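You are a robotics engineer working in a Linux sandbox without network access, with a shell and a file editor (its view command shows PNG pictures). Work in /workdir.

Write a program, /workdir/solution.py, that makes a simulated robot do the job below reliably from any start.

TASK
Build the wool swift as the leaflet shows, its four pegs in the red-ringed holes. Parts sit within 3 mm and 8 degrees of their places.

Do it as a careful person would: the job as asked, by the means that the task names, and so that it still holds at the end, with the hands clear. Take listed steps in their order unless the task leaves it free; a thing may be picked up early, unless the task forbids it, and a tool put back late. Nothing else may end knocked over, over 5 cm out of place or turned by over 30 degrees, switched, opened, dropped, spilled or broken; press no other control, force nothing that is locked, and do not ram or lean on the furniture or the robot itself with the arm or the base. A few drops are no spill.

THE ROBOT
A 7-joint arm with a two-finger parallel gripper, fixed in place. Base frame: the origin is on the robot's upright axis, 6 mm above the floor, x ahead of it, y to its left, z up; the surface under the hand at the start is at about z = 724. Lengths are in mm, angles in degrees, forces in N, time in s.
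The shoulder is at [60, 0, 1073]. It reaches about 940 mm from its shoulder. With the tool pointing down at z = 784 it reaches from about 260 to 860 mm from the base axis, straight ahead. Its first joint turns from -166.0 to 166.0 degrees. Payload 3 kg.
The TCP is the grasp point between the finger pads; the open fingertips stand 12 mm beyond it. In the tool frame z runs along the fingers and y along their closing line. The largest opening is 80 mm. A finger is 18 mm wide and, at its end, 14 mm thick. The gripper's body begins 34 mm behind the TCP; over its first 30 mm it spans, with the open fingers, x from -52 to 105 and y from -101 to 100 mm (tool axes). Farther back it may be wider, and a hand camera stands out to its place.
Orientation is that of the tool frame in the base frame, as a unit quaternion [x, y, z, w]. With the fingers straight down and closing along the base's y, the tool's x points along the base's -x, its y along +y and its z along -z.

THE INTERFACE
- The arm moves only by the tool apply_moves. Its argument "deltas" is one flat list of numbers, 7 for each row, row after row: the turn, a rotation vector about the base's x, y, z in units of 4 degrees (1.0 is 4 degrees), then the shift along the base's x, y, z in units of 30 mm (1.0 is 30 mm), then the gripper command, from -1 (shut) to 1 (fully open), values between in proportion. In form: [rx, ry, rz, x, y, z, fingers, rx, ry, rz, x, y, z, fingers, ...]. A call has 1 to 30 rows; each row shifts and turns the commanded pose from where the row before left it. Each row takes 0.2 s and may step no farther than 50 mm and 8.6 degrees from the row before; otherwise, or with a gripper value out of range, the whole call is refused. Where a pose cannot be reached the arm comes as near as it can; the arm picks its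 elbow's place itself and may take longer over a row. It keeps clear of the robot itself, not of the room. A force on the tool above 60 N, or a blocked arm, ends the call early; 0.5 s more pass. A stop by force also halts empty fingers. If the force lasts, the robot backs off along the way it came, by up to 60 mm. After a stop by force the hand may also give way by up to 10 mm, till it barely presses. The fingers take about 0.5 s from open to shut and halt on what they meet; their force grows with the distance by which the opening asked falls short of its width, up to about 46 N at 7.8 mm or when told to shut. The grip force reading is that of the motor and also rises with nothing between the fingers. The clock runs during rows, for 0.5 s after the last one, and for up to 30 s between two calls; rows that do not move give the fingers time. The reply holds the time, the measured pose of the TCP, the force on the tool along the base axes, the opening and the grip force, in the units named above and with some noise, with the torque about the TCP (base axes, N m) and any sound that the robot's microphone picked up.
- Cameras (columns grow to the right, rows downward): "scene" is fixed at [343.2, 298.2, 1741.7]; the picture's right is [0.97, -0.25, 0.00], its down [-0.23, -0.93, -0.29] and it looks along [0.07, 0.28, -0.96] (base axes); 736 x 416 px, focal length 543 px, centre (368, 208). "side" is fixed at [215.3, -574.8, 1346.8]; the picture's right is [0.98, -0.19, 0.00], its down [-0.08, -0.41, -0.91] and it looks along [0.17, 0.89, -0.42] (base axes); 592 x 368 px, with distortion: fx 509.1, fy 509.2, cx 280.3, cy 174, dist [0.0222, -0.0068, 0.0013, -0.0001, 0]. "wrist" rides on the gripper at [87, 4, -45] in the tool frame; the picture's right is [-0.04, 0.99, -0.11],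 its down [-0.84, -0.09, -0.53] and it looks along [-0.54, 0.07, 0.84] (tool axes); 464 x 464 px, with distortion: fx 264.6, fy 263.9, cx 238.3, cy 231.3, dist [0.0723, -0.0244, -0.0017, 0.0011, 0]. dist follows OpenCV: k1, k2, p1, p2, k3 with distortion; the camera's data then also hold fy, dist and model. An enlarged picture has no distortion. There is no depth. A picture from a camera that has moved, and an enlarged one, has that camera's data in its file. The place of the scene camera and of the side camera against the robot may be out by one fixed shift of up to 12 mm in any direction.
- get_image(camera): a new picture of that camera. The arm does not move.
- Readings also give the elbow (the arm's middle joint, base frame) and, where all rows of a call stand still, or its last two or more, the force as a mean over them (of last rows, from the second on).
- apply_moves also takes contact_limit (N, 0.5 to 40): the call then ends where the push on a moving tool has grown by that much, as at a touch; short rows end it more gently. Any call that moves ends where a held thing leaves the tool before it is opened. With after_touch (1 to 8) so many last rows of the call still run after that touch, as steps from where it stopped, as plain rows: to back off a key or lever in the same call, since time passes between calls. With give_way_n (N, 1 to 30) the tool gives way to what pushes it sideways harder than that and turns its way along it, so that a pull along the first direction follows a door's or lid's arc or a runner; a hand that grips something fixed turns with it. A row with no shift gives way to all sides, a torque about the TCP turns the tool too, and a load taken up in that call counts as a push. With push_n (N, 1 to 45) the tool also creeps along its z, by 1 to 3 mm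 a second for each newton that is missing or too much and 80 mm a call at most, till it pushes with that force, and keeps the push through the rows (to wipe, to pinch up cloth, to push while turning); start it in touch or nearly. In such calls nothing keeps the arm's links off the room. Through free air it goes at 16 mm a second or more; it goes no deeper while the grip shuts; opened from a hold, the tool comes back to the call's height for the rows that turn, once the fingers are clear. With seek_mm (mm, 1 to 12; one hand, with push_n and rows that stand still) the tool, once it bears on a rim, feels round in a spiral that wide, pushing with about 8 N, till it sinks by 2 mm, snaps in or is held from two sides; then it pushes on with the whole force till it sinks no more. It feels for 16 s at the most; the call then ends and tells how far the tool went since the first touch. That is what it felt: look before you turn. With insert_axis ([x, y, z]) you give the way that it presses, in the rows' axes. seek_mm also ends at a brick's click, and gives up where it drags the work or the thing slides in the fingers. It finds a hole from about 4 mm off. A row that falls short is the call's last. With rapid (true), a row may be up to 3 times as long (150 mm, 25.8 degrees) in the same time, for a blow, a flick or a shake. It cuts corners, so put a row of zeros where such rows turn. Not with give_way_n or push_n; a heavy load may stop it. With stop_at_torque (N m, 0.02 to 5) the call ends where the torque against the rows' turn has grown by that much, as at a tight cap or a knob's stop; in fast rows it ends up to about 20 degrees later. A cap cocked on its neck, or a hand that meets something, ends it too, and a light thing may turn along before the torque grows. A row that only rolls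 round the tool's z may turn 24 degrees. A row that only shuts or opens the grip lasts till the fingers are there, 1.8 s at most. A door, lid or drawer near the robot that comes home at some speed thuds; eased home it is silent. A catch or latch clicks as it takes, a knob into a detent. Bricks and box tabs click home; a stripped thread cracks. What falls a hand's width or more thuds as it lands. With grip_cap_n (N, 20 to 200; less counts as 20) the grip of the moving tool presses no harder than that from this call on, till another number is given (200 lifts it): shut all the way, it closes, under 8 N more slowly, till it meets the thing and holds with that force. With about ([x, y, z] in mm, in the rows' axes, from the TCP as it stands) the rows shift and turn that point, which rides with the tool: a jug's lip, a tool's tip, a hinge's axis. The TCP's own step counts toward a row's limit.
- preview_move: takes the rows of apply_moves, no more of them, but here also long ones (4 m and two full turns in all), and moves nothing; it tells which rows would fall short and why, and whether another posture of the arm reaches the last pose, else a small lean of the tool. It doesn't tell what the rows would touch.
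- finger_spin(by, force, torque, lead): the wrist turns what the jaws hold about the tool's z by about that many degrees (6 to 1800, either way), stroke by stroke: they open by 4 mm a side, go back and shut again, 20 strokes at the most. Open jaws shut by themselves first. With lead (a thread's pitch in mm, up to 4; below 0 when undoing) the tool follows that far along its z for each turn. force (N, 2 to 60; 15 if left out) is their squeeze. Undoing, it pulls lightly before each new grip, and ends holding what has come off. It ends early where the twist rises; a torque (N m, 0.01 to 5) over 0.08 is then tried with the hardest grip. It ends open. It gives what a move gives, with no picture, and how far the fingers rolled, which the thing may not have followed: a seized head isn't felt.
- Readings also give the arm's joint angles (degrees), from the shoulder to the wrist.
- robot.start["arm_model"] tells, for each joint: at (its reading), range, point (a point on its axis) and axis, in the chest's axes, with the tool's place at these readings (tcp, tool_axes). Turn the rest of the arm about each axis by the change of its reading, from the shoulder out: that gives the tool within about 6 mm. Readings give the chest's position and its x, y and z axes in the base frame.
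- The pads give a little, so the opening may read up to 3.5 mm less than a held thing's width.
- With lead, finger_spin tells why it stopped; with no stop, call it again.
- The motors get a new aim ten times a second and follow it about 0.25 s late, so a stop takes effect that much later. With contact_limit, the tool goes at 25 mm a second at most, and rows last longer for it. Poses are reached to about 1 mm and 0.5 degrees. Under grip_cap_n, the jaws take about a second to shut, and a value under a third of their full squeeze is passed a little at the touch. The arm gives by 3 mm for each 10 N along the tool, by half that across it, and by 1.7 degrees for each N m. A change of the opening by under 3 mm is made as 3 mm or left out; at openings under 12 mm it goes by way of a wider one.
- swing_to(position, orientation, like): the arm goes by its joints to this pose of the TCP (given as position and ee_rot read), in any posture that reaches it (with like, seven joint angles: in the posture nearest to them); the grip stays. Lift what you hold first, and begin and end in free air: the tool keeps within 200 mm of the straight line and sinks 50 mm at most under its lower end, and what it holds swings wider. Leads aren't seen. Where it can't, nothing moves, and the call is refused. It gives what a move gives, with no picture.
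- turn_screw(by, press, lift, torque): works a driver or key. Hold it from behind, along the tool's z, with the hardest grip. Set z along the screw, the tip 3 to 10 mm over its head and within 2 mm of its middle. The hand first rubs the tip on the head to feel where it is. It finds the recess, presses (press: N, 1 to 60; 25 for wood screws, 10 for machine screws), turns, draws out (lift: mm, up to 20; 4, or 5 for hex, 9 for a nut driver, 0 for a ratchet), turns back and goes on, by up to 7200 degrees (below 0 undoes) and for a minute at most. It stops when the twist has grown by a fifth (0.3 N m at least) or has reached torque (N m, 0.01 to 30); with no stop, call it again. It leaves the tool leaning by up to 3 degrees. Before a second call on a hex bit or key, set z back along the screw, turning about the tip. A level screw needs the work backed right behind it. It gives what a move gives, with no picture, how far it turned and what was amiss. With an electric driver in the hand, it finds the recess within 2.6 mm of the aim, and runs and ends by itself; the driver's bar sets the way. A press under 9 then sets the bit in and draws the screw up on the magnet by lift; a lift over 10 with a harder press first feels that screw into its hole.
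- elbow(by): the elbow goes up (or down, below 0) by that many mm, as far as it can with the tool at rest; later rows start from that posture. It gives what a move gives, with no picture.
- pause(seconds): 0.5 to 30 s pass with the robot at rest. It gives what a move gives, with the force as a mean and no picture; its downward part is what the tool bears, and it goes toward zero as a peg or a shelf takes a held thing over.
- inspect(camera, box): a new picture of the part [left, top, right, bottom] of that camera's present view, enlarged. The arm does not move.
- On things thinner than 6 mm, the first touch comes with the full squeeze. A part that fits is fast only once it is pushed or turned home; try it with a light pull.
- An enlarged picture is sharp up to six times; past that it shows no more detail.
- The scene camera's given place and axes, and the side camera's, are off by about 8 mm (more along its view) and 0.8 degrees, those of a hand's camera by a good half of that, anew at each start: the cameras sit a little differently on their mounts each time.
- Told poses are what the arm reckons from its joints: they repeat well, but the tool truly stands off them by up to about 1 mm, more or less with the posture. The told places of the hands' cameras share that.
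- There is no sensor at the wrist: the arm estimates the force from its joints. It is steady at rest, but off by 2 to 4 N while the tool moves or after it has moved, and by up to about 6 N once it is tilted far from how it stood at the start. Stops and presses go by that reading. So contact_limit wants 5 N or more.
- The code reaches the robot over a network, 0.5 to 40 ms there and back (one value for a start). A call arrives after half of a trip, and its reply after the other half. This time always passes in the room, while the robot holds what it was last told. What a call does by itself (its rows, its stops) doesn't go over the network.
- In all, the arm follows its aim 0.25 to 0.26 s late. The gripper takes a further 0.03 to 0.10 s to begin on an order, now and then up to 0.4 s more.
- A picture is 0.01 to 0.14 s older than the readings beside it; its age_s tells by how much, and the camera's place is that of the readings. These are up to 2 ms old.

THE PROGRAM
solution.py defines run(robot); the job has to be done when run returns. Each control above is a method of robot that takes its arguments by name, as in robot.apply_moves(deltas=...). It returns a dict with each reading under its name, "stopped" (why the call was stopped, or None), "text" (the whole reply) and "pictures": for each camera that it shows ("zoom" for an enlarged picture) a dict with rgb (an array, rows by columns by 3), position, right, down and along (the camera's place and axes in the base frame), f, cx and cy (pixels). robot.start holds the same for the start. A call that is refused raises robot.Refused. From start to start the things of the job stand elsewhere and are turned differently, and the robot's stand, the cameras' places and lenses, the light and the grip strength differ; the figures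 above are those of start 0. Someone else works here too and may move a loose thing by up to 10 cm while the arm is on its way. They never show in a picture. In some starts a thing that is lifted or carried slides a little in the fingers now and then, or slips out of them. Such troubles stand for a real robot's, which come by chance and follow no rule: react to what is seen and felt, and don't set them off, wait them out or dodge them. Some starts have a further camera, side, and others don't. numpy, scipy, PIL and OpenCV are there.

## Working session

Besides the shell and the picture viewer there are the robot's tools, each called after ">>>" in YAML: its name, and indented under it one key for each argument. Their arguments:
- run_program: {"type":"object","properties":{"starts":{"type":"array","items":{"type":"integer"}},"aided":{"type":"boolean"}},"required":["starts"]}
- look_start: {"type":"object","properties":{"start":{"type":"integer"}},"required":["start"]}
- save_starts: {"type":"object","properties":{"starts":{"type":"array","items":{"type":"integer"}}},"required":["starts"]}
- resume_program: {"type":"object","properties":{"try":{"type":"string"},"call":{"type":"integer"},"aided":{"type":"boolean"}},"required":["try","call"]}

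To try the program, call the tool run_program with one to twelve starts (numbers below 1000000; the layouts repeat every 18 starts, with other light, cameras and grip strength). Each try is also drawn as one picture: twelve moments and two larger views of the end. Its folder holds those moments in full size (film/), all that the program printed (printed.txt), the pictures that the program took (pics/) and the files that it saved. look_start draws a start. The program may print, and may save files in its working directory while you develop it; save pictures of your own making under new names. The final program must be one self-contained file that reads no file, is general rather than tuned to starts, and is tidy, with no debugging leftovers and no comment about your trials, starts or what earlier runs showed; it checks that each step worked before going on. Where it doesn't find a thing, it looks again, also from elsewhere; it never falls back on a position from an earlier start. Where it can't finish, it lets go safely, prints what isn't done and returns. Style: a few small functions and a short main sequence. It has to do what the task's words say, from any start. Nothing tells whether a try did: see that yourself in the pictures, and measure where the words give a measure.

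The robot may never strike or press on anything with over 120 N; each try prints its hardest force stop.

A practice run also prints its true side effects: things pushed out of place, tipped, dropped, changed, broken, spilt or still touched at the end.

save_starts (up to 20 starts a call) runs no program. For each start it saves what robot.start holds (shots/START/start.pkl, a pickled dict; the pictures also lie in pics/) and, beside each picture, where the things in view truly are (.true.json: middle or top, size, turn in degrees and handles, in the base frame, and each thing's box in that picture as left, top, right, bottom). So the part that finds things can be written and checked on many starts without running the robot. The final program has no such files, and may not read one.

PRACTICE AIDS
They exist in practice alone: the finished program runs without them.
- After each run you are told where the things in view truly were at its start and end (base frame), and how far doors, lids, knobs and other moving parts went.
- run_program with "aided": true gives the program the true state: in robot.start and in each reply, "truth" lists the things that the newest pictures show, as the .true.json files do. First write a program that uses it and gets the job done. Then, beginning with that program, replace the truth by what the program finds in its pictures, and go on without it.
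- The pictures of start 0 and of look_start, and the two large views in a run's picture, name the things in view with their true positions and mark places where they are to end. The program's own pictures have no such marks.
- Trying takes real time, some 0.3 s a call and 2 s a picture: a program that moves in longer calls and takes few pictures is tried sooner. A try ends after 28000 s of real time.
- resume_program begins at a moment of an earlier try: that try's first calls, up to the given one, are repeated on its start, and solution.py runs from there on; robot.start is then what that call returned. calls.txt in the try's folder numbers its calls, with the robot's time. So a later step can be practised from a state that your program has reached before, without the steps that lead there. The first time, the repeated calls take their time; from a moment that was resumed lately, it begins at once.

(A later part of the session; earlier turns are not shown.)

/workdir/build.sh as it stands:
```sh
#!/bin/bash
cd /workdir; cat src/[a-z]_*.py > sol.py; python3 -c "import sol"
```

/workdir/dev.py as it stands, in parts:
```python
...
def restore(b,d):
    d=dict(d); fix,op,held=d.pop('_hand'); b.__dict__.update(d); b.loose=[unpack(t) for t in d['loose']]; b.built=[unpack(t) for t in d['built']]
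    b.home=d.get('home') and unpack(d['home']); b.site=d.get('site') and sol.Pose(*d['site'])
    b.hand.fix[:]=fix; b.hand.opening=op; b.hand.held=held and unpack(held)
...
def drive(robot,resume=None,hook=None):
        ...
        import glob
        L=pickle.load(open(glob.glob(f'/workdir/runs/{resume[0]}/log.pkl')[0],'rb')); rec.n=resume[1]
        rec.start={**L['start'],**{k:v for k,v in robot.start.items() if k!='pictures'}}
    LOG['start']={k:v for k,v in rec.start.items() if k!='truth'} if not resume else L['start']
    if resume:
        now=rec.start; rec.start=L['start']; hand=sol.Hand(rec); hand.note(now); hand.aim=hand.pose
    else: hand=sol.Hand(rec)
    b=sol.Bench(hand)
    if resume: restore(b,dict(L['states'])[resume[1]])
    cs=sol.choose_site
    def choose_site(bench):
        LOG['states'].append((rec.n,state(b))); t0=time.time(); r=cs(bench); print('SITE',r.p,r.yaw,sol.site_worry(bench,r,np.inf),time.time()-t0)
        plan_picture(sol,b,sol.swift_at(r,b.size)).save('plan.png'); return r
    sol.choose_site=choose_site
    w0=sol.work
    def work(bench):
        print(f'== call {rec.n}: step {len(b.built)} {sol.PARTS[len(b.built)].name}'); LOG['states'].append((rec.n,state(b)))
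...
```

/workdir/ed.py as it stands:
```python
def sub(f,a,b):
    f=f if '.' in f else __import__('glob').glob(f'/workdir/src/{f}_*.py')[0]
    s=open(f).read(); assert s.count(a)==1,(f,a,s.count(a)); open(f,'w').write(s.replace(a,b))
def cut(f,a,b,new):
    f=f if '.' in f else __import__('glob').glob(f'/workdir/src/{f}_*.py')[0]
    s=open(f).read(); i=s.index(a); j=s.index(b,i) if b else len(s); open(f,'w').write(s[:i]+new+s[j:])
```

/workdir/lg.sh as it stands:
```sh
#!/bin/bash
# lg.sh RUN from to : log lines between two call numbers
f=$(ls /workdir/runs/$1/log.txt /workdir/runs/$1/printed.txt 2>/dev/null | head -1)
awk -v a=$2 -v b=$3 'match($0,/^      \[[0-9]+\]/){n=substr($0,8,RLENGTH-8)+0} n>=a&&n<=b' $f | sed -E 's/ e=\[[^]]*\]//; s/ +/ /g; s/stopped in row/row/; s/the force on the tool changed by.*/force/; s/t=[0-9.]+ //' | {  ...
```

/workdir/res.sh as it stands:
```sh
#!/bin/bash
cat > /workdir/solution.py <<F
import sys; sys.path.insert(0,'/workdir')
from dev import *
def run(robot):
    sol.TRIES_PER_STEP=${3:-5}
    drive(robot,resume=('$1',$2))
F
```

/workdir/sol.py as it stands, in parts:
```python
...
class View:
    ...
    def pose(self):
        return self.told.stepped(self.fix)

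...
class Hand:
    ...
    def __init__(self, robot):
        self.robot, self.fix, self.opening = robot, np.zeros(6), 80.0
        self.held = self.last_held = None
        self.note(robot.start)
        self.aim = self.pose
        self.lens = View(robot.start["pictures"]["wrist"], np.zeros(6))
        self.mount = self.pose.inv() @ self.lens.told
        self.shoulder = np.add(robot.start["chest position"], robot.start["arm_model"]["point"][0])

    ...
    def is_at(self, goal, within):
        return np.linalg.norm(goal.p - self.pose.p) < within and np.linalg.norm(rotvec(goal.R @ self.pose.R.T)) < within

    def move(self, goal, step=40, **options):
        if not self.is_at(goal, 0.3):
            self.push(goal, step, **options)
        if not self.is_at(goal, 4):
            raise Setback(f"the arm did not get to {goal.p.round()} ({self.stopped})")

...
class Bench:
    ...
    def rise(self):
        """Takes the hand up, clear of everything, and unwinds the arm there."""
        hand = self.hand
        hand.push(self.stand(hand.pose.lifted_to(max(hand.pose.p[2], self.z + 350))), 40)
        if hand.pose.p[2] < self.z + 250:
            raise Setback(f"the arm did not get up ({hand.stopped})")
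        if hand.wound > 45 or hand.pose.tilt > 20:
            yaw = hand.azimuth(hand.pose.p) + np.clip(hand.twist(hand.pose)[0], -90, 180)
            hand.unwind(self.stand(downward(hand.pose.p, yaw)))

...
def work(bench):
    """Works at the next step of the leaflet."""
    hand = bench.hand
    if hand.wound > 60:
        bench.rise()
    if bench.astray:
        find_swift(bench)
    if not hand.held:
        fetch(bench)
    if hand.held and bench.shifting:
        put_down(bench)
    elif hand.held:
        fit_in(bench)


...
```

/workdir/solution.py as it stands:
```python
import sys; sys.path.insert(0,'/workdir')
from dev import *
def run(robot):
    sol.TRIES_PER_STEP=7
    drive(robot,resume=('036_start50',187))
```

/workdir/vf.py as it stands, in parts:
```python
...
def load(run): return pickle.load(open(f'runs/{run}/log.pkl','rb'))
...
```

```bash
cd /workdir && ./lg.sh 042_start50 187 480 j | grep -v 'narrow_down\|find_standing' | grep -v 'w=80' | head -120; ./lg.sh 040_start42 165 305 | grep -v 'narrow_down\|find_standing' | grep -v 'w=80\|w=79' | head -70
```

```text
 [188] apply n=8 p=[442.1, 315.2, 1090.6] F=[0.6, 0.2, -0.8] w=0.0 j=[62, -10, -21, 126, -4, 64, -19] 
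 [189] apply n=2 p=[442.1, 315.2, 1090.4] F=[0.6, 0.2, -0.8] w=79.8 j=[62, -10, -21, 126, -4, 64, -19] 
 [190] apply n=5 p=[461.1, 331.7, 1210.1] F=[0.8, -0.8, 0.5] w=79.8 j=[59, -8, -18, 107, -3, 81, 2] 
 [192] apply n=8 p=[569.4, 104.7, 1210.0] F=[0.0, -0.3, -1.2] w=79.8 j=[47, -9, -32, 107, -5, 81, 4] 
 [193] swing {'position': [569.4, 104.7, 1210.0], 'orientation': [-0.10494465628686511, 0.9944755524326742, 0.0019989458340355258, 0.0009994729170177629], 'like': [11.595220304772612, 0, 0, 110, 0, 70
 [195] apply n=14 p=[257.9, 480.2, 1210.0] F=[-0.8, -1.2, -0.8] w=79.8 j=[36, -9, 29, 107, 4, 81, -3] 
 [196] swing {'position': [257.9, 480.2, 1210.0], 'orientation': [-0.5549306380051031, 0.8318960194959383, -0.0009998750234326184, 0.0], 'like': [67.60425727217667, 0, 0, 110, 0, 70, 0.192344195788734
 [198] apply n=8 p=[10.1, 518.1, 1209.4] F=[1.6, 0.0, -0.6] w=79.8 j=[76, -8, 18, 107, 3, 81, -2] 
 [200] apply n=20 p=[661.8, 284.6, 947.2] F=[0.1, 0.0, -0.5] w=79.8 j=[40, 29, -17, 98, 10, 55, 52] 
 [202] apply n=9 p=[661.9, 303.3, 947.1] F=[0.5, -0.8, -0.7] w=79.8 j=[32, 29, -6, 96, 4, 55, -2] 
 [204] apply n=10 p=[645.4, 314.2, 947.1] F=[1.1, -0.3, 0.5] w=79.8 j=[24, 27, 5, 99, -3, 53, -57] 
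 [206] apply n=18 p=[579.3, 190.5, 947.0] F=[-0.5, -0.4, 0.0] w=79.8 j=[35, 10, -15, 125, 4, 45, 56] 
 [208] apply n=10 p=[582.3, 210.5, 947.5] F=[0.0, 0.1, -0.7] w=79.8 j=[30, 12, -8, 123, 2, 46, -1] 
 [210] apply n=10 p=[567.1, 221.6, 947.2] F=[0.7, -1.3, -0.2] w=79.8 j=[24, 10, -1, 125, 1, 44, -59] 
 [212] apply n=20 p=[68.5, 788.1, 946.9] F=[-0.2, -0.7, 0.6] w=79.8 j=[84, 57, 11, 49, -10, 75, 62] 
 [214] apply n=10 p=[51.6, 782.0, 947.1] F=[0.6, 0.1, -0.2] w=79.8 j=[80, 55, 20, 54, -17, 73, 6] 
 [216] apply n=10 p=[34.9, 787.7, 947.3] F=[0.3, -0.3, -0.8] w=79.8 j=[79, 59, 28, 49, -24, 76, -51] 
 [218] apply n=19 p=[249.1, 761.4, 946.7] F=[-0.2, 0.1, -0.2] w=79.8 j=[72, 55, 7, 52, -6, 73, 61] 
 [220] apply n=10 p=[235.3, 766.1, 947.3] F=[-0.2, 0.3, -0.6] w=79.8 j=[69, 56, 16, 51, -14, 74, 5] 
 [222] apply n=10 p=[221.5, 766.9, 947.0] F=[0.3, -0.3, 0.3] w=79.8 j=[66, 57, 24, 52, -21, 75, -52] 
 fit#16 lying_rods [201, 203, 205] spindle p=[634.7 355.86 743.54] yaw=-63.9 tilsup=0.35 d=[-0. 0.92 -0.35] [2.14 0. 0. ]
 fit#17 lying_rods [201, 203, 205] spindle p=[690.03 314.87 743.54] yaw=116.1 tilsup=0.33 d=[0.01 0.92 0.23] [ 1.52 -0. -0. ]
 fit#18 lying_rods [207, 209, 211] spindle p=[578.25 282.84 762.16] yaw=-71.4 tilsup=0.61 d=[ 0.01 -2.18 -0.05] [-0.28 0. 0. ]
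 fit#19 lying_rods [207, 209, 211] spindle p=[629.92 236.16 762.16] yaw=108.6 tilsup=0.61 d=[ 0. 1.69 -0.85] [-0.56 0. -0. ]
 [224] apply n=24 p=[660.7, 284.3, 946.9] F=[-0.4, -0.1, 1.0] w=79.8 j=[33, 28, -9, 99, 5, 54, 56] 
 [226] apply n=10 p=[660.8, 303.8, 947.2] F=[0.0, 0.2, -0.8] w=79.8 j=[28, 29, -1, 97, 1, 54, 0] 
 [228] apply n=10 p=[645.3, 314.8, 947.5] F=[0.6, -0.4, -0.5] w=79.8 j=[20, 28, 10, 99, -6, 54, -55] 
 [230] apply n=18 p=[580.2, 190.9, 947.0] F=[0.6, 0.1, -0.2] w=79.8 j=[28, 10, -8, 125, 2, 44, 57] 
 [232] apply n=10 p=[583.1, 210.9, 947.2] F=[-1.1, -0.6, 0.1] w=79.8 j=[23, 12, -1, 123, 0, 45, 0] 
 [234] apply n=9 p=[566.8, 222.8, 947.1] F=[-0.1, -0.1, 0.2] w=79.8 j=[18, 10, 6, 125, -1, 45, -57] 
 [236] apply n=20 p=[69.4, 788.5, 947.2] F=[0.4, -0.9, 0.2] w=79.8 j=[82, 57, 16, 49, -13, 75, 63] 
 [238] apply n=10 p=[52.6, 782.6, 947.3] F=[0.0, -0.7, -0.1] w=79.8 j=[78, 56, 24, 53, -20, 74, 7] 
 [240] apply n=10 p=[35.1, 787.7, 947.4] F=[0.2, -0.3, 0.6] w=79.8 j=[77, 60, 31, 49, -27, 77, -49] 
 [242] apply n=19 p=[248.8, 760.4, 947.0] F=[-0.1, -0.1, -0.3] w=79.8 j=[70, 54, 10, 54, -9, 72, 62] 
 [244] apply n=10 p=[235.7, 765.9, 947.4] F=[0.2, -0.3, -1.1] w=79.8 j=[67, 56, 19, 52, -16, 74, 6] 
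 [246] apply n=10 p=[221.6, 767.4, 947.3] F=[0.6, 0.5, -0.5] w=79.8 j=[64, 57, 27, 52, -23, 75, -51] 
 fit#36 lying_rods [231, 233, 235] spindle p=[590.53 271.72 762.17] yaw=-66.4 tilsup=0.61 d=[-0.01 0.77 -1.62] [4.37 0. 0. ]
 fit#37 lying_rods [231, 233, 235] spindle p=[641.94 225.85 762.14] yaw=113.6 tilsup=0.62 d=[0.02 4.31 1.63] [4.18 0. 0. ]
Setback: not found: spindle
== call 247: step 2 spindle
 [248] apply n=5 p=[215.2, 736.1, 1089.2] F=[1.1, -0.4, -0.9] w=79.8 j=[63, 45, 29, 53, -20, 86, -51] 
 [249] apply n=9 p=[167.7, 508.5, 1208.7] F=[-0.1, -0.3, -0.4] w=79.8 j=[48, -9, 28, 107, 4, 80, -3] 
 [250] swing {'position': [167.7, 508.5, 1208.7], 'orientation': [-0.6298013290161009, 0.7767549724531908, 0.0009996846492319061, 0.0009996846492319061], 'like': [78.04773112514128, 0, 0, 110, 0, 70, 
 [252] apply n=8 p=[393.9, 399.5, 1208.8] F=[-0.2, 0.1, 0.2] w=79.8 j=[61, -8, -10, 107, -1, 80, 1] 
 [254] apply n=8 p=[542.6, 195.0, 1209.8] F=[-0.7, -0.6, -0.7] w=79.8 j=[50, -8, -26, 107, -4, 81, 3] 
 [255] swing {'position': [542.6, 195.0, 1209.8], 'orientation': [-0.19207434716131197, 0.9813798675273283, 0.0, -0.0010003872247984998], 'like': [21.985435838877667, 0, 0, 110, 0, 70, -0.162306463810
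 [257] apply n=8 p=[577.9, -53.1, 1209.1] F=[0.2, -0.2, -0.5] w=79.8 j=[8, -8, -13, 107, -2, 81, 1] 
 [259] apply n=23 p=[-85.0, 499.7, 1208.8] F=[0.4, 1.0, 0.1] w=79.8 j=[58, -11, 44, 107, 8, 81, -6] 
 [260] swing {'position': [-85.0, 499.7, 1208.8], 'orientation': [0.7991570497919425, -0.6011181313203472, -0.0020003931158746996, -0.00100019655793735], 'like': [106.19807853079907, 0, 0, 110, 0, 70,
 [262] apply n=22 p=[662.9, 280.9, 948.3] F=[0.5, 2.2, 0.0] w=79.8 j=[51, 31, -31, 98, 19, 56, 47] 
 [264] apply n=10 p=[663.2, 301.4, 948.5] F=[-1.2, -1.3, -1.0] w=79.8 j=[44, 31, -21, 96, 13, 56, -8] 
 [266] apply n=9 p=[647.3, 311.9, 948.9] F=[-0.3, -0.6, 0.1] w=79.8 j=[36, 28, -9, 99, 6, 54, -62] 
 [268] apply n=18 p=[579.9, 189.9, 948.2] F=[0.1, 0.0, -1.2] w=79.8 j=[53, 12, -34, 125, 10, 45, 51] 
 [270] apply n=10 p=[582.6, 209.8, 948.1] F=[-0.6, -0.3, -1.0] w=79.8 j=[46, 13, -25, 123, 7, 46, -5] 
 [272] apply n=10 p=[566.5, 222.5, 948.3] F=[0.2, -0.5, 0.6] w=79.8 j=[40, 10, -16, 125, 4, 45, -61] 
 fit#46 lying_rods [269, 271, 273] spindle p=[590.68 271.43 762.16] yaw=-66.4 tilsup=0.64 d=[ 0. 0.64 -1.32] [4.4 0. 0. ]
 fit#47 lying_rods [269, 271, 273] spindle p=[642. 225.62 762.13] yaw=113.6 tilsup=0.64 d=[0.03 4.46 1.45] [ 4.21 0. -0. ]
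 [274] apply n=17 p=[662.8, 281.8, 948.2] F=[-0.2, -1.5, 0.1] w=79.8 j=[52, 31, -32, 98, 19, 56, 47] 
 [276] apply n=9 p=[664.7, 302.0, 948.6] F=[0.3, -0.1, -0.1] w=79.8 j=[45, 31, -22, 96, 13, 56, -8] 
 [278] apply n=10 p=[647.4, 311.8, 948.6] F=[-0.4, 0.9, -1.0] w=79.8 j=[37, 28, -10, 99, 6, 54, -62] 
 [280] apply n=18 p=[579.5, 189.8, 948.3] F=[-0.2, 0.2, 0.1] w=79.8 j=[51, 12, -31, 125, 9, 45, 52] 
 [282] apply n=10 p=[581.9, 209.4, 948.0] F=[0.1, 0.0, -0.8] w=79.8 j=[47, 13, -25, 123, 7, 46, -5] 
 [284] apply n=10 p=[566.8, 221.5, 948.2] F=[0.9, -0.3, -0.6] w=79.8 j=[41, 10, -17, 125, 4, 45, -62] 
 fit#56 lying_rods [275, 277, 279] spindle p=[631.35 357.87 743.54] yaw=-63.9 tilsup=0.37 d=[ 0. 0.41 -2.85] [ 1.49 -0. -0. ]
 fit#57 lying_rods [275, 277, 279] spindle p=[686.94 317.53 743.54] yaw=116.1 tilsup=0.33 d=[0. 0.76 2.9 ] [ 0.81 0. -0. ]
 fit#58 lying_rods [281, 283, 285] spindle p=[590.41 271.59 762.15] yaw=-66.4 tilsup=0.74 d=[ 0.01 1.51 -0.44] [ 4.38 -0. 0. ]
 fit#59 lying_rods [281, 283, 285] spindle p=[641.65 225.78 762.12] yaw=113.6 tilsup=0.75 d=[0.04 3.64 0.62] [ 4.3 0. -0. ]
Setback: not found: spindle
== call 285: step 2 spindle
 [286] apply n=5 p=[566.3, 222.1, 1091.0] F=[-0.4, 0.4, -0.8] w=79.8 j=[40, 0, -16, 116, 0, 64, -58] 
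 [287] apply n=9 p=[537.1, 208.2, 1209.6] F=[0.3, 0.4, -1.1] w=79.8 j=[37, -8, -13, 107, -2, 80, 1] 
 [289] apply n=8 p=[578.9, -39.9, 1209.1] F=[0.0, 0.2, 0.3] w=79.8 j=[28, -9, -30, 107, -4, 81, 3] 
 [290] swing {'position': [578.9, -39.9, 1209.1], 'orientation': [0.03701156792274629, 0.99931233391415, 0.0020006252931214215, 0.0010003126465607107], 'like': [-4.419818103510465, 0, 0, 110, 0, 70, -
 [292] apply n=14 p=[382.1, 409.3, 1210.8] F=[0.8, -1.0, -0.2] w=79.8 j=[22, -9, 28, 107, 4, 81, -3] 
 [293] swing {'position': [382.1, 409.3, 1210.8], 'orientation': [-0.4367873363382017, 0.8995620199184934, -0.0009995133554649926, 0.001999026710929985], 'like': [51.79394214539021, 0, 0, 110, 0, 70, 
 [295] apply n=8 p=[153.3, 511.6, 1209.3] F=[-0.9, -0.3, -1.8] w=79.8 j=[60, -8, 18, 107, 2, 81, -2] 
 [297] apply n=8 p=[-96.8, 495.5, 1209.6] F=[-0.3, 0.3, -0.1] w=79.8 j=[75, -9, 30, 107, 4, 81, -4] 
 [298] swing {'position': [-96.8, 495.5, 1209.6], 'orientation': [0.8072619990349296, -0.5901915482411505, 0.0010003246580358482, 0.0010003246580358482], 'like': [107.57704108033538, 0, 0, 110, 0, 70,
 [300] apply n=22 p=[663.1, 283.5, 947.1] F=[0.2, -0.8, -0.2] w=79.8 j=[52, 32, -31, 98, 20, 56, 47] 
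 [302] apply n=10 p=[664.1, 303.0, 947.2] F=[0.1, -0.1, 0.2] w=79.8 j=[45, 31, -22, 96, 13, 56, -8] 
 [304] apply n=10 p=[647.5, 314.2, 947.4] F=[0.6, -0.3, -0.8] w=79.8 j=[37, 28, -10, 98, 6, 54, -62] 
 [306] apply n=18 p=[579.3, 190.0, 947.0] F=[-0.3, -0.3, 0.7] w=79.8 j=[51, 12, -32, 125, 8, 45, 52] 
 [308] apply n=10 p=[582.1, 210.2, 946.8] F=[0.9, 1.2, 0.2] w=79.8 j=[47, 13, -26, 123, 8, 46, -5] 
 [310] apply n=10 p=[566.3, 222.0, 946.7] F=[0.8, -1.0, 0.0] w=79.8 j=[41, 11, -17, 125, 4, 45, -62] 
 fit#68 lying_rods [307, 309, 311] spindle p=[590.51 271.44 762.17] yaw=-66.4 tilsup=0.65 d=[-0.01 0.54 -1.46] [4.32 0. 0. ]
 fit#69 lying_rods [307, 309, 311] spindle p=[641.89 225.7 762.14] yaw=113.6 tilsup=0.64 d=[0.02 4.46 1.58] [4.13 0. 0. ]
 [312] apply n=17 p=[662.7, 283.5, 946.9] F=[-1.0, 1.0, -0.7] w=79.8 j=[53, 32, -32, 98, 20, 56, 46] 
 [314] apply n=10 p=[663.6, 303.2, 947.1] F=[-0.4, -0.3, -1.0] w=79.8 j=[44, 31, -20, 96, 12, 55, -7] 
 [316] apply n=10 p=[647.2, 313.5, 947.3] F=[1.1, -0.8, 0.1] w=79.8 j=[37, 28, -11, 99, 6, 54, -62] 
 [318] apply n=18 p=[579.1, 189.6, 947.5] F=[-0.5, -0.2, -0.6] w=79.8 j=[51, 12, -32, 125, 9, 45, 52] 
 [320] apply n=10 p=[581.6, 209.0, 946.8] F=[0.2, -0.5, 0.0] w=79.8 j=[47, 13, -26, 123, 7, 46, -5] 
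 [322] apply n=10 p=[566.4, 222.0, 947.2] F=[-0.9, 0.1, -1.3] w=79.8 j=[41, 11, -17, 125, 5, 45, -62] 
 fit#78 lying_rods [313, 315, 317] spindle p=[631.59 358.39 743.54] yaw=-63.9 tilsup=0.37 d=[ 0. 0.55 -2.66] [ 2.08 -0. 0. ]
 fit#79 lying_rods [313, 315, 317] spindle p=[686.85 317.42 743.53] yaw=116.1 tilsup=0.33 d=[0.01 1.31 2.62] [ 1.42 -0. -0. ]
 fit#80 lying_rods [319, 321, 323] spindle p=[578.38 282.6 762.16] yaw=-71.4 tilsup=0.63 d=[ 0. -2.27 0.2 ] [-0.29 -0. 0. ]
 fit#81 lying_rods [319, 321, 323] spindle p=[629.31 236.54 762.16] yaw=108.6 tilsup=0.63 d=[ 0. 1.82 -0.15] [-0.48 0. -0. ]
Setback: not found: spindle
== call 323: step 2 spindle
 [324] apply n=5 p=[565.8, 222.3, 1089.6] F=[-0.3, -1.0, -1.8] w=79.8 j=[40, 0, -16, 116, 0, 64, -58] 
 [325] apply n=9 p=[536.7, 208.5, 1209.3] F=[0.3, -0.1, -1.2] w=79.8 j=[43, -8, -18, 107, -2, 80, 2] 
 [327] apply n=8 p=[578.5, -39.6, 1209.4] F=[0.2, 0.3, -1.0] w=79.8 j=[27, -9, -29, 107, -4, 81, 4] 
 [328] swing {'position': [578.5, -39.6, 1209.4], 'orientation': [0.039009226773326876, 0.9992363473475271, 0.0020004731678629167, -0.0010002365839314584], 'like': [-4.390253403513384, 0, 0, 110, 0, 7
 [330] apply n=14 p=[381.9, 408.1, 1209.6] F=[-0.5, -1.9, -1.3] w=79.8 j=[20, -9, 29, 107, 4, 81, -3] 
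 [331] swing {'position': [381.9, 408.1, 1209.6], 'orientation': [-0.43396485027063453, 0.9009270278659947, 0.0009999190098401716, -0.0019998380196803436], 'like': [51.72942573066499, 0, 0, 110, 0, 70
 [333] apply n=8 p=[153.8, 511.5, 1209.6] F=[1.1, -0.9, 0.7] w=79.8 j=[61, -8, 17, 107, 2, 81, -2] 
 [335] apply n=8 p=[-97.7, 495.6, 1209.2] F=[-0.6, 0.9, -1.0] w=79.8 j=[73, -9, 32, 107, 5, 81, -4] 
 [336] swing {'position': [-97.7, 495.6, 1209.2], 'orientation': [0.8064351892085506, -0.5913191027571382, 0.0, -0.0020010798739666267], 'like': [107.6682627435881, 0, 0, 110, 0, 70, 0.169774399483770
 [338] apply n=22 p=[662.2, 281.3, 946.9] F=[-0.3, -0.4, -0.2] w=79.8 j=[52, 31, -31, 99, 19, 55, 47] 
 [340] apply n=10 p=[664.4, 301.3, 946.9] F=[0.1, -0.5, 0.3] w=79.8 j=[45, 31, -21, 96, 13, 56, -8] 
 [342] apply n=10 p=[647.5, 311.5, 947.3] F=[0.8, -0.7, -0.2] w=79.8 j=[36, 28, -10, 99, 6, 54, -62] 
 [344] apply n=18 p=[578.7, 189.7, 946.9] F=[-0.7, -0.1, 0.2] w=79.8 j=[51, 12, -31, 125, 9, 45, 52] 
 [346] apply n=10 p=[582.7, 208.9, 946.7] F=[-1.1, -1.8, -1.0] w=79.8 j=[46, 13, -25, 123, 8, 45, -5] 
 [348] apply n=10 p=[567.7, 222.3, 946.3] F=[-0.4, -0.6, 0.0] w=79.8 j=[40, 11, -17, 125, 4, 44, -61] 
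 [350] apply n=16 p=[296.2, 751.1, 946.0] F=[0.3, -0.6, -1.9] w=79.8 j=[77, 56, -10, 50, 8, 74, 56] 
 [352] apply n=10 p=[280.8, 749.8, 947.5] F=[0.4, 0.0, 0.6] w=79.8 j=[74, 53, 0, 55, 0, 72, 0] 
 [354] apply n=10 p=[269.0, 759.4, 947.4] F=[0.5, -0.3, 0.3] w=79.8 j=[71, 56, 7, 50, -6, 74, -57] 
 fit#94 lying_rods [345, 347, 349] spindle p=[578.71 282.56 762.15] yaw=-71.4 tilsup=0.59 d=[ 0.01 -2.08 0.47] [-0.28 0. 0. ]
 fit#95 lying_rods [345, 347, 349] spindle p=[629.51 236.69 762.16] yaw=108.6 tilsup=0.60 d=[ 0. 1.58 -0.19] [-0.57 -0. 0. ]
 [356] apply n=24 p=[662.3, 281.0, 947.5] F=[0.6, -1.0, 0.1] w=79.8 j=[51, 31, -30, 98, 18, 56, 48] 
 [358] apply n=10 p=[664.6, 301.1, 947.4] F=[0.6, -0.7, -0.7] w=79.8 j=[42, 30, -18, 96, 11, 56, -7] 
 fit#8 lying_rods [156, 158, 160] spindle p=[606.75 259.81 741.14] yaw=-116.4 tilsup=0.46 d=[ 0.01 -0.3 0.31] [-2.51 -0. 0. ]
 fit#9 lying_rods [156, 158, 160] spindle p=[612.62 192.88 741.14] yaw=63.6 tilsup=0.46 d=[ 0.01 -2.64 -0.3 ] [-2.77 0. 0. ]
 fit#10 lying_rods [162, 164, 166] spindle p=[607.33 261.26 741.14] yaw=-113.9 tilsup=0.45 d=[0.01 1.72 0.43] [ 3.62 -0. 0. ]
 fit#11 lying_rods [162, 164, 166] spindle p=[608.99 194.17 741.13] yaw=66.1 tilsup=0.48 d=[ 0.02 2.47 -0.29] [4.01 0. 0. ]
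 fit#12 sight [168] spindle p=[609. 193.22 741.13] yaw=66.1 tilsup=0.47 d=[ 0. 0.01 -0.95] [-0.89 0. -0. ]
 [169] apply n=2 p=[608.4, 227.6, 881.4] F=[5.1, 1.8, 0.3] w=40.0 
 [170] apply n=10 p=[608.7, 202.1, 867.7] F=[3.8, 0.9, 1.7] w=40.0 
 [171] apply n=3 p=[608.0, 202.4, 787.7] F=[3.8, 0.9, 1.3] w=40.0 
 [172] apply {'contact_limit': 10} n=10 p=[609.0, 202.7, 752.8] F=[4.2, -0.1, 1.2] w=40.0 
 [173] apply n=2 p=[609.0, 202.8, 752.8] F=[3.8, 1.0, 2.7] w=0.0 
 [174] apply n=2 p=[609.0, 202.8, 752.8] F=[3.8, 0.9, 2.6] w=40.0 
 [175] apply n=6 p=[608.8, 202.8, 793.2] F=[4.1, 0.4, 1.7] w=40.0 
Setback: the fingers missed the spindle
== call 175: step 2 spindle
 [176] apply n=9 p=[608.5, 202.6, 1087.3] F=[3.2, 0.4, 0.3] w=40.0 
 [185] swing {'position': [183.8, 505.2, 1206.8], 'orientation': [-0.6191895009853896, 0.785240320312651, -0.00100030614052567, 0.00100030614052567], 'like': [76.22829537479767, 0, 0, 110, 0, 70, -0.2
 fit#21 lying_rods [190, 192, 194] spindle p=[600.75 278.98 741.16] yaw=-101.4 tilsup=0.37 d=[-0.01 1.54 -0.43] [ 1.32 0. -0. ]
 fit#22 lying_rods [190, 192, 194] spindle p=[617.8 213.88 741.15] yaw=78.6 tilsup=0.52 d=[-0. 1.77 0.33] [ 3.22 0. -0. ]
 fit#23 lying_rods [196, 198, 200] spindle p=[601.51 279.06 741.16] yaw=-101.4 tilsup=0.42 d=[-0.01 1.82 -0.42] [3.12 0. 0. ]
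 fit#24 lying_rods [196, 198, 200] spindle p=[618.2 214.03 741.14] yaw=78.6 tilsup=0.42 d=[0.01 1.83 0.52] [ 3.13 -0. -0. ]
 fit#25 sight [202] spindle p=[620.13 213.29 741.14] yaw=78.6 tilsup=0.55 d=[ 0.01 -2.12 -1.15] [-2.53 0. -0. ]
 [203] apply n=2 p=[609.9, 246.3, 880.9] F=[3.0, 1.7, 2.2] w=40.0 
 [204] apply n=22 p=[603.9, 270.2, 869.0] F=[5.8, 0.3, 1.0] w=40.0 
 [205] apply n=4 p=[603.4, 268.5, 788.1] F=[4.6, -0.5, 1.9] w=40.0 
 [206] apply {'contact_limit': 10} n=10 p=[603.3, 268.8, 753.0] F=[4.0, 0.0, 1.9] w=40.0 
 [207] apply n=2 p=[603.6, 271.0, 759.0] F=[2.5, -0.5, 14.2] w=0.0 
 [208] apply n=2 p=[603.4, 271.3, 759.1] F=[4.1, -0.1, 2.1] w=41.2 
 [209] apply n=7 p=[603.3, 271.0, 799.6] F=[3.1, 1.6, -0.1] w=41.2 
Setback: the fingers missed the spindle
== call 209: step 2 spindle
 [210] apply n=9 p=[603.4, 270.8, 1087.9] F=[3.2, 0.2, 1.2] w=41.2 
 [211] swing {'position': [603.4, 270.8, 1087.9], 'orientation': [0.2673292999211194, 0.9636052331757462, 0.0, 0.0], 'like': [26.480637566679935, 0, 0, 110, 0, 70, 57.49145005315697]} n=0 p=[603.5, 27
 [220] swing {'position': [128.8, 514.9, 1207.3], 'orientation': [-0.6580082251542219, 0.753009412676488, 0.0010000125002343797, 0.0010000125002343797], 'like': [82.38786084707381, 0, 0, 110, 0, 70, 0
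 fit#38 lying_rods [223, 225, 227] spindle p=[577. 269.22 741.15] yaw=-101.4 tilsup=0.59 d=[-0. -1. -1.48] [-2.61 0. 0. ]
 fit#39 lying_rods [223, 225, 227] spindle p=[599.54 205.22 741.15] yaw=78.6 tilsup=0.49 d=[-0. -1.24 0.79] [-0.63 0. 0. ]
 fit#40 lying_rods [229, 231, 233] spindle p=[576.38 270.65 741.16] yaw=-101.4 tilsup=0.46 d=[-0.01 -0.97 -0.35] [-0.2 0. 0. ]
 fit#41 lying_rods [229, 231, 233] spindle p=[596.85 206.72 741.16] yaw=78.6 tilsup=0.46 d=[-0.01 0.67 0.34] [-0.31 -0. -0. ]
 fit#42 lying_rods [235, 237, 239] spindle p=[576.47 269.89 741.15] yaw=-101.4 tilsup=0.45 d=[-0. -1.58 0.25] [-0.64 -0. -0. ]
 fit#43 lying_rods [235, 237, 239] spindle p=[594.47 205.62 741.15] yaw=78.6 tilsup=0.53 d=[-0. 3.75 0.16] [-0.54 -0. 0. ]
 fit#44 sight [241] spindle p=[578.17 269.77 741.15] yaw=-101.4 tilsup=0.58 d=[0.01 1.44 1.39] [-0.29 -0. 0. ]
 [242] apply n=2 p=[586.3, 238.6, 880.8] F=[3.6, -0.5, 0.3] w=40.0 
 [243] apply n=23 p=[581.6, 260.8, 856.7] F=[5.9, 0.6, 2.5] w=40.0 
 [244] apply n=3 p=[581.4, 260.2, 786.6] F=[4.4, -1.0, 0.0] w=40.0 
 [245] apply {'contact_limit': 10} n=10 p=[581.5, 260.6, 753.4] F=[3.4, -2.8, 1.1] w=40.0 
 [246] apply n=2 p=[581.0, 259.5, 753.9] F=[0.9, -2.7, 2.0] w=6.7 
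 [247] apply {'contact_limit': 20} n=6 p=[581.8, 260.4, 782.7] F=[5.0, 0.8, 1.2] w=6.7 
 [248] apply n=5 p=[581.5, 260.1, 881.8] F=[4.0, 0.7, 0.8] w=6.7 
 [249] apply n=30 p=[477.3, 262.7, 882.6] F=[3.1, -0.3, 1.1] w=6.7 
 [250] apply n=7 p=[456.0, 263.6, 882.0] F=[4.0, 0.7, 2.2] w=6.4 
 [251] apply n=6 p=[456.6, 264.3, 772.3] F=[4.4, 1.0, 0.9] w=6.4 
 [252] apply n=3 p=[456.8, 264.3, 759.8] F=[4.5, 0.9, 2.6] w=6.4 
 [253] apply n=2 p=[456.9, 264.4, 759.9] F=[4.3, 1.0, 2.6] w=6.4 
 [254] apply {'contact_limit': 7} n=4 p=[457.1, 265.7, 754.3] F=[3.1, 1.2, 2.5] w=6.4 
 [255] apply n=2 p=[456.1, 264.7, 754.1] F=[3.5, 1.0, 0.9] w=6.4 
 [256] apply n=2 p=[456.9, 265.7, 754.3] F=[2.9, -1.2, 0.9] w=6.4 
 [257] apply n=2 p=[456.9, 264.1, 754.2] F=[3.5, -0.9, 1.2] w=6.4 
 [258] apply n=2 p=[456.9, 264.2, 754.3] F=[3.3, -1.0, 1.3] w=39.5 
 [259] apply n=7 p=[457.1, 264.4, 794.2] F=[1.6, -1.7, 0.9] w=39.5 
== call 259: step 2 spindle
 [260] apply n=9 p=[456.5, 263.8, 1087.3] F=[1.5, -0.3, 2.7] w=39.5 
 [261] swing {'position': [456.5, 263.8, 1087.3], 'orientation': [0.9906874078786523, 0.13615601298024554, 0.0, 0.0], 'like': [33.626661423914975, 0, 0, 110, 0, 70, -162.02428222214007]} n=0 p=[457.0,
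 [270] swing {'position': [63.3, 520.7, 1208.0], 'orientation': [-0.7046009565551699, 0.7095981264598165, -0.001998867961858638, 0.001998867961858638], 'like': [89.63681609673596, 0, 0, 110, 0, 70, 0.
 fit#65 lying_rods [285, 287, 289] spindle p=[465.71 267.7 741.15] yaw=163.6 tilsup=0.51 d=[-0. -1.64 1.23] [ 0.95 -0. 0. ]
 fit#66 lying_rods [285, 287, 289] spindle p=[400.21 253.53 741.16] yaw=-16.4 tilsup=0.51 d=[-0.01 1.99 -1.12] [-0.16 0. 0. ]
 fit#67 lying_rods [297, 299, 301] spindle p=[467.62 269.35 741.16] yaw=166.1 tilsup=0.47 d=[-0.01 -0.91 0.64] [1.18 0. 0. ]
 fit#68 lying_rods [297, 299, 301] spindle p=[402.4 253.09 741.16] yaw=-13.9 tilsup=0.55 d=[-0.01 2.09 -0.72] [0.61 0. 0. ]
 fit#69 sight [303] spindle p=[399.22 253.65 741.16] yaw=-16.4 tilsup=0.18 d=[ 0. 0.33 -0.94] [1.4 0. 0. ]
Setback: the spindle is not where it was
== call 303: step 2 spindle
```

```bash
cd /workdir && ./lg.sh 042_start50 455 476 j | grep -v 'narrow_down\|find_standing' | tail -28; python3 - <<'E'
s=open('/workdir/dev.py').read()
s=s.replace("    if resume: restore(b,dict(L['states'])[resume[1]])","    if resume: restore(b,dict(L['states'])[resume[1]]); hand.last_held=hand.pose.p")
open('/workdir/dev.py','w').write(s)
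E
```

```text
 fit#238 lying_rods [441, 443, 445] spindle p=[427.16 329.3 763.25] yaw=-78.9 tilsup=0.35 d=[-0. 0.73 0.9 ] [-6.15 0. 0. ]
 fit#239 lying_rods [441, 443, 445] spindle p=[470.48 277.01 763.24] yaw=101.1 tilsup=0.40 d=[ 0. -0.31 -0.08] [-1.24 0. 0. ]
 fit#240 lying_rods [447, 449, 451] spindle p=[590.22 270.96 763.25] yaw=-66.4 tilsup=0.63 d=[-0.01 0.9 -0.21] [ 4.37 -0. 0. ]
 fit#241 lying_rods [447, 449, 451] spindle p=[641.59 225.12 763.23] yaw=113.6 tilsup=0.63 d=[0.02 4.19 0.28] [ 4.2 -0. 0. ]
 [464] apply n=18 p=[447.6, 303.8, 823.7] F=[-0.6, -0.1, -0.1] w=79.8 j=[2, 22, 33, 138, -26, 26, -75] 
 fit#242 sight [465] spindle p=[470.41 278.17 763.25] yaw=101.1 tilsup=0.38 d=[-0.01 -0.71 0.92] [-0.56 0. 0. ]
 [466] apply n=2 p=[447.5, 304.0, 823.8] F=[-0.6, -0.1, -0.1] w=21.3 j=[2, 22, 33, 138, -26, 26, -75] 
 [467] apply n=8 p=[427.4, 326.7, 811.4] F=[1.4, -1.6, 0.3] w=21.3 j=[37, 27, 17, 127, -64, 61, -28] 
 [468] apply {'contact_limit': 10} n=10 p=[426.9, 326.8, 775.5] F=[0.7, -0.8, 1.2] w=21.3 j=[38, 33, 16, 125, -67, 60, -25] 
 [469] apply n=2 p=[426.9, 326.9, 775.6] F=[0.8, -0.7, 1.3] w=6.6 j=[38, 33, 16, 125, -67, 60, -25] 
 [470] apply {'contact_limit': 20} n=6 p=[427.8, 326.0, 805.6] F=[1.8, -0.8, 0.4] w=6.6 j=[37, 28, 17, 127, -65, 61, -28] 
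 [471] apply n=24 p=[145.8, 503.5, 855.2] F=[2.8, -1.1, 0.3] w=6.6 j=[132, 25, -42, 133, -47, 39, 118] ["out of reach, approached as far as the arm can: row 22 (row 22: the arm would meet the robot's 
Setback: the arm did not get to [124. 517. 859.] (None)
== call 471: step 2 spindle
 fit#243 fit_ends [472] spindle p=[157.36 496.03 791.31] yaw=10.7 tilsup=0.58 d=[0.01 0.45 0.79] [0.03 0. 0. ]
 fit#244 fit_ends [472] spindle p=[157.95 496.75 791.56] yaw=10.8 tilsup=0.66 d=[0.68 0.85 2.13] [ 0.86 -0.48 -0. ]
 fit#245 fit_ends [472] spindle p=[157.65 494.62 780.7 ] yaw=10.7 tilsup=0.53 d=[ 0.12 -0.58 -2.01] [ 0.09 -0.05 0. ]
 fit#246 fit_ends [472] spindle p=[158.1 492.74 775.37] yaw=10.7 tilsup=0.30 d=[ 0.12 -2.88 0.34] [-1.72 -0.08 -0. ]
 [473] apply n=3 p=[145.7, 504.0, 855.1] F=[2.6, -1.6, -0.7] w=6.6 j=[132, 25, -42, 133, -47, 39, 119] ["out of reach, approached as far as the arm can: row 1 (row 1: the arm would meet the robot's bo
Setback: the arm did not get to [124. 517. 859.] (None)
== call 473: step 2 spindle
 fit#247 fit_ends [474] spindle p=[158.59 498.04 792.69] yaw=10.5 tilsup=0.68 d=[0.65 0.04 1.54] [0.06 0.01 0. ]
 fit#248 fit_ends [474] spindle p=[158.37 498.1 793.17] yaw=10.5 tilsup=0.70 d=[ 0.41 -0.05 3.02] [ 0.13 -0.32 0. ]
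 fit#249 fit_ends [474] spindle p=[158.28 496.57 783.6 ] yaw=10.5 tilsup=0.58 d=[ 0.1 -1.2 0.28] [-0.3 -0.05 0. ]
 fit#250 fit_ends [474] spindle p=[158.97 494.75 776.92] yaw=10.5 tilsup=0.27 d=[ 0.42 -3.27 1.35] [-1.92 -0.27 0.01]
 [475] apply n=3 p=[145.7, 503.9, 855.1] F=[2.4, -1.6, -0.7] w=6.6 j=[132, 25, -42, 133, -47, 39, 119] ["out of reach, approached as far as the arm can: row 1 (row 1: the arm would meet the robot's bo
Setback: the arm did not get to [123. 517. 858.] (None)
 [476] apply n=22 p=[428.6, 325.6, 793.6] F=[0.2, -0.7, -0.6] w=6.6 j=[83, 32, -29, 129, -45, 43, -38] 
```

```bash
cd /workdir && python3 - <<'E'
from ed import *
sub('b','''        if not self.is_at(goal, 4):
            raise''','''        self.fell_short = not self.is_at(goal, 4)
        if self.fell_short:
            raise''')
sub('b','''        self.held = self.last_held = None
''','''        self.held, self.last_held, self.fell_short = None, None, False
''')
sub('g','if hand.wound > 60:','if hand.wound > 60 or hand.fell_short:')
sub('d','if hand.wound > 45 or hand.pose.tilt > 20:','if hand.wound > 45 or hand.pose.tilt > 20 or hand.fell_short:')
E
./build.sh; ./res.sh 036_start50 187 7
```

```text
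(no output)
```

>>> resume_program:
  try: "036_start50"
  call: 187

```text
start 50: the program ran to its end; ended at 888 s after 322 calls; force stops 0; side effects: none; picture: runs/043_start50/film.png
truly, at the start (base frame, mm): 
truly, at the end (base frame, mm): 
built 2 misfit 0 off [] | 237:arm did not get to [126. 517. 858.] (None) | 241:arm did not get to [126. 517. 858.] (None) | 244:arm did not get to [126. 517. 858.] (None) | 248:arm did not get to [125. 517. 857.] (None)
```

```bash
cd /workdir && grep -E '^ +\[(23[3-9]|24[0-9]|25[0-2])\]' runs/043_start50/log.txt | sed -E 's/ e=\[[^]]*\]//; s/F=\[[^]]*\]//; s/ +/ /g' | cut -c1-420; grep -n '== call\|Setback' runs/043_start50/log.txt | tail -8; python3 - <<'E'
import pickle
L=pickle.load(open('/workdir/runs/043_start50/log.pkl','rb')); print(L['start']['arm_model'])
E
```

```text
 [233] t=388.1 apply n=8 p=[418.0, 336.7, 809.5] w=21.3 j=[75, 28, -20, 129, -49, 49, -36] 
 [234] t=390.6 apply {'contact_limit': 10} n=10 p=[418.1, 336.6, 773.4] w=21.3 j=[74, 33, -19, 127, -49, 46, -33] 
 [235] t=391.7 apply n=2 p=[418.1, 336.6, 773.4] w=6.6 j=[74, 33, -19, 127, -49, 46, -33] 
 [236] t=393.6 apply {'contact_limit': 20} n=7 p=[418.2, 336.6, 803.5] w=6.6 j=[74, 29, -19, 128, -49, 49, -36] 
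 [237] t=398.6 apply n=24 p=[146.7, 505.5, 855.2] w=6.6 j=[132, 26, -42, 132, -46, 39, 118] ["out of reach, approached as far as the arm can: row 22 (row 22: the arm would meet the robot's body; short by 9.0 mm and 4.0 degrees)"]
 [238] t=400.5 apply n=7 p=[146.5, 505.4, 1089.1] w=6.6 j=[139, -7, -44, 126, -52, 73, 105] 
 [239] t=403.0 swing {'position': [146.5, 505.4, 1089.1], 'orientation': [-0.12177954462182318, 0.9925571734221165, 0.0, 0.0], 'like': [80.29508741148791, 0, 0, 110, 0, 70, 66.30545481397306]} n=0 p=[146.2, 505.3, 1088.6] w=6.6 j=[78, -7, 2, 124, 0, 63, 66] 
 [241] t=405.8 apply n=11 p=[128.3, 515.5, 889.3] w=6.6 j=[142, 22, -52, 134, -37, 37, 118] ["out of reach, approached as far as the arm can: row 9 (row 9: the arm would meet the robot's body; short by 8.0 mm and 1.0 degrees)"]
 [242] t=407.7 apply n=7 p=[128.5, 515.1, 1089.3] w=6.6 j=[140, -7, -44, 126, -48, 70, 112] 
 [243] t=410.1 swing {'position': [128.5, 515.1, 1089.3], 'orientation': [-0.049884680405974914, 0.9987549842983481, 0.0, 0.0], 'like': [82.43305582166693, 0, 0, 110, 0, 70, 76.71431901967499]} n=0 p=[128.4, 515.2, 1090.0] w=6.6 j=[81, -6, 2, 122, 0, 63, 76] 
 [244] t=413.0 apply n=11 p=[126.1, 516.4, 890.7] w=6.6 j=[143, 23, -52, 133, -36, 37, 118] ["out of reach, approached as far as the arm can: row 9 (row 9: the arm would meet the robot's body; short by 10.0 mm and 2.0 degrees)"]
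 [245] t=414.7 apply n=6 p=[125.7, 515.6, 1089.5] w=6.6 j=[136, -7, -40, 125, -47, 69, 112] 
 [246] t=417.0 swing {'position': [125.7, 515.6, 1089.5], 'orientation': [-0.041322045917801815, 0.999145879499669, 0.0, 0.0], 'like': [82.74640758555482, 0, 0, 110, 0, 70, 78.00990132918336]} n=0 p=[125.8, 515.6, 1089.0] w=6.6 j=[80, -6, 3, 122, 0, 63, 78] 
 [248] t=419.9 apply n=11 p=[124.5, 516.6, 889.8] w=6.6 j=[143, 23, -52, 133, -36, 37, 118] ["out of reach, approached as far as the arm can: row 9 (row 9: the arm would meet the robot's body; short by 9.0 mm and 2.0 degrees)"]
 [249] t=425.0 apply n=23 p=[419.7, 335.5, 792.1] w=6.6 j=[87, 34, -32, 129, -40, 42, -40] 
 [250] t=426.2 apply n=3 p=[419.9, 335.9, 780.5] w=6.6 j=[86, 36, -32, 128, -40, 42, -39] 
 [251] t=427.1 apply n=2 p=[419.0, 335.8, 780.6] w=6.6 j=[87, 36, -32, 128, -40, 42, -39] 
 [252] t=428.6 apply {'contact_limit': 7} n=5 p=[418.8, 335.8, 774.5] w=6.6 j=[86, 36, -31, 128, -40, 41, -39] 
68:Setback: the arm did not get to [126. 517. 858.] (None)
69:== call 241: step 2 spindle
73:Setback: the arm did not get to [126. 517. 858.] (None)
74:== call 244: step 2 spindle
82:Setback: the arm did not get to [125. 517. 857.] (None)
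89:== call 254: step 2 spindle
297:== call 390: step 2 spindle
374:== call 452: step 2 spindle
{'at': [75.66, -17.37, 6.65, 142.18, 2.41, 55.1, 80.64], 'range': [[-164.0, 164.0], [-99.0, 99.0], [-164.0, 164.0], [6.0, 174.0], [-164.0, 164.0], [-33.0, 179.0], [-209.0, 119.0]], 'point': [[60.0, 0.0, 0.0], [60.0, 0.0, 0.0], [36.6, -91.4, 301.6], [46.7, -13.3, 326.1], [102.3, 344.6, 174.0], [102.3, 344.6, 174.0], [116.7, 431.4, 67.0]], 'axis': [[0.0, 0.0, 1.0], [-0.9688, 0.2477, 0.0], [-0.074, -0.2893, 0.9544], [-0.9897, 0.139, -0.0346], [0.1336, 0.8093, -0.572], [-0.9866, 0.1629, 0.0], [0.0001, 0.0001, -1.0]], 'slides': [False, False, False, False, False, False, False], 'tcp': [116.7, 431.4, -33.0], 'tool_axes': [[-1.0, 0.0003, -0.0001], [0.0003, 1.0, 0.0001], [0.0001, 0.0001, -1.0]]}
```

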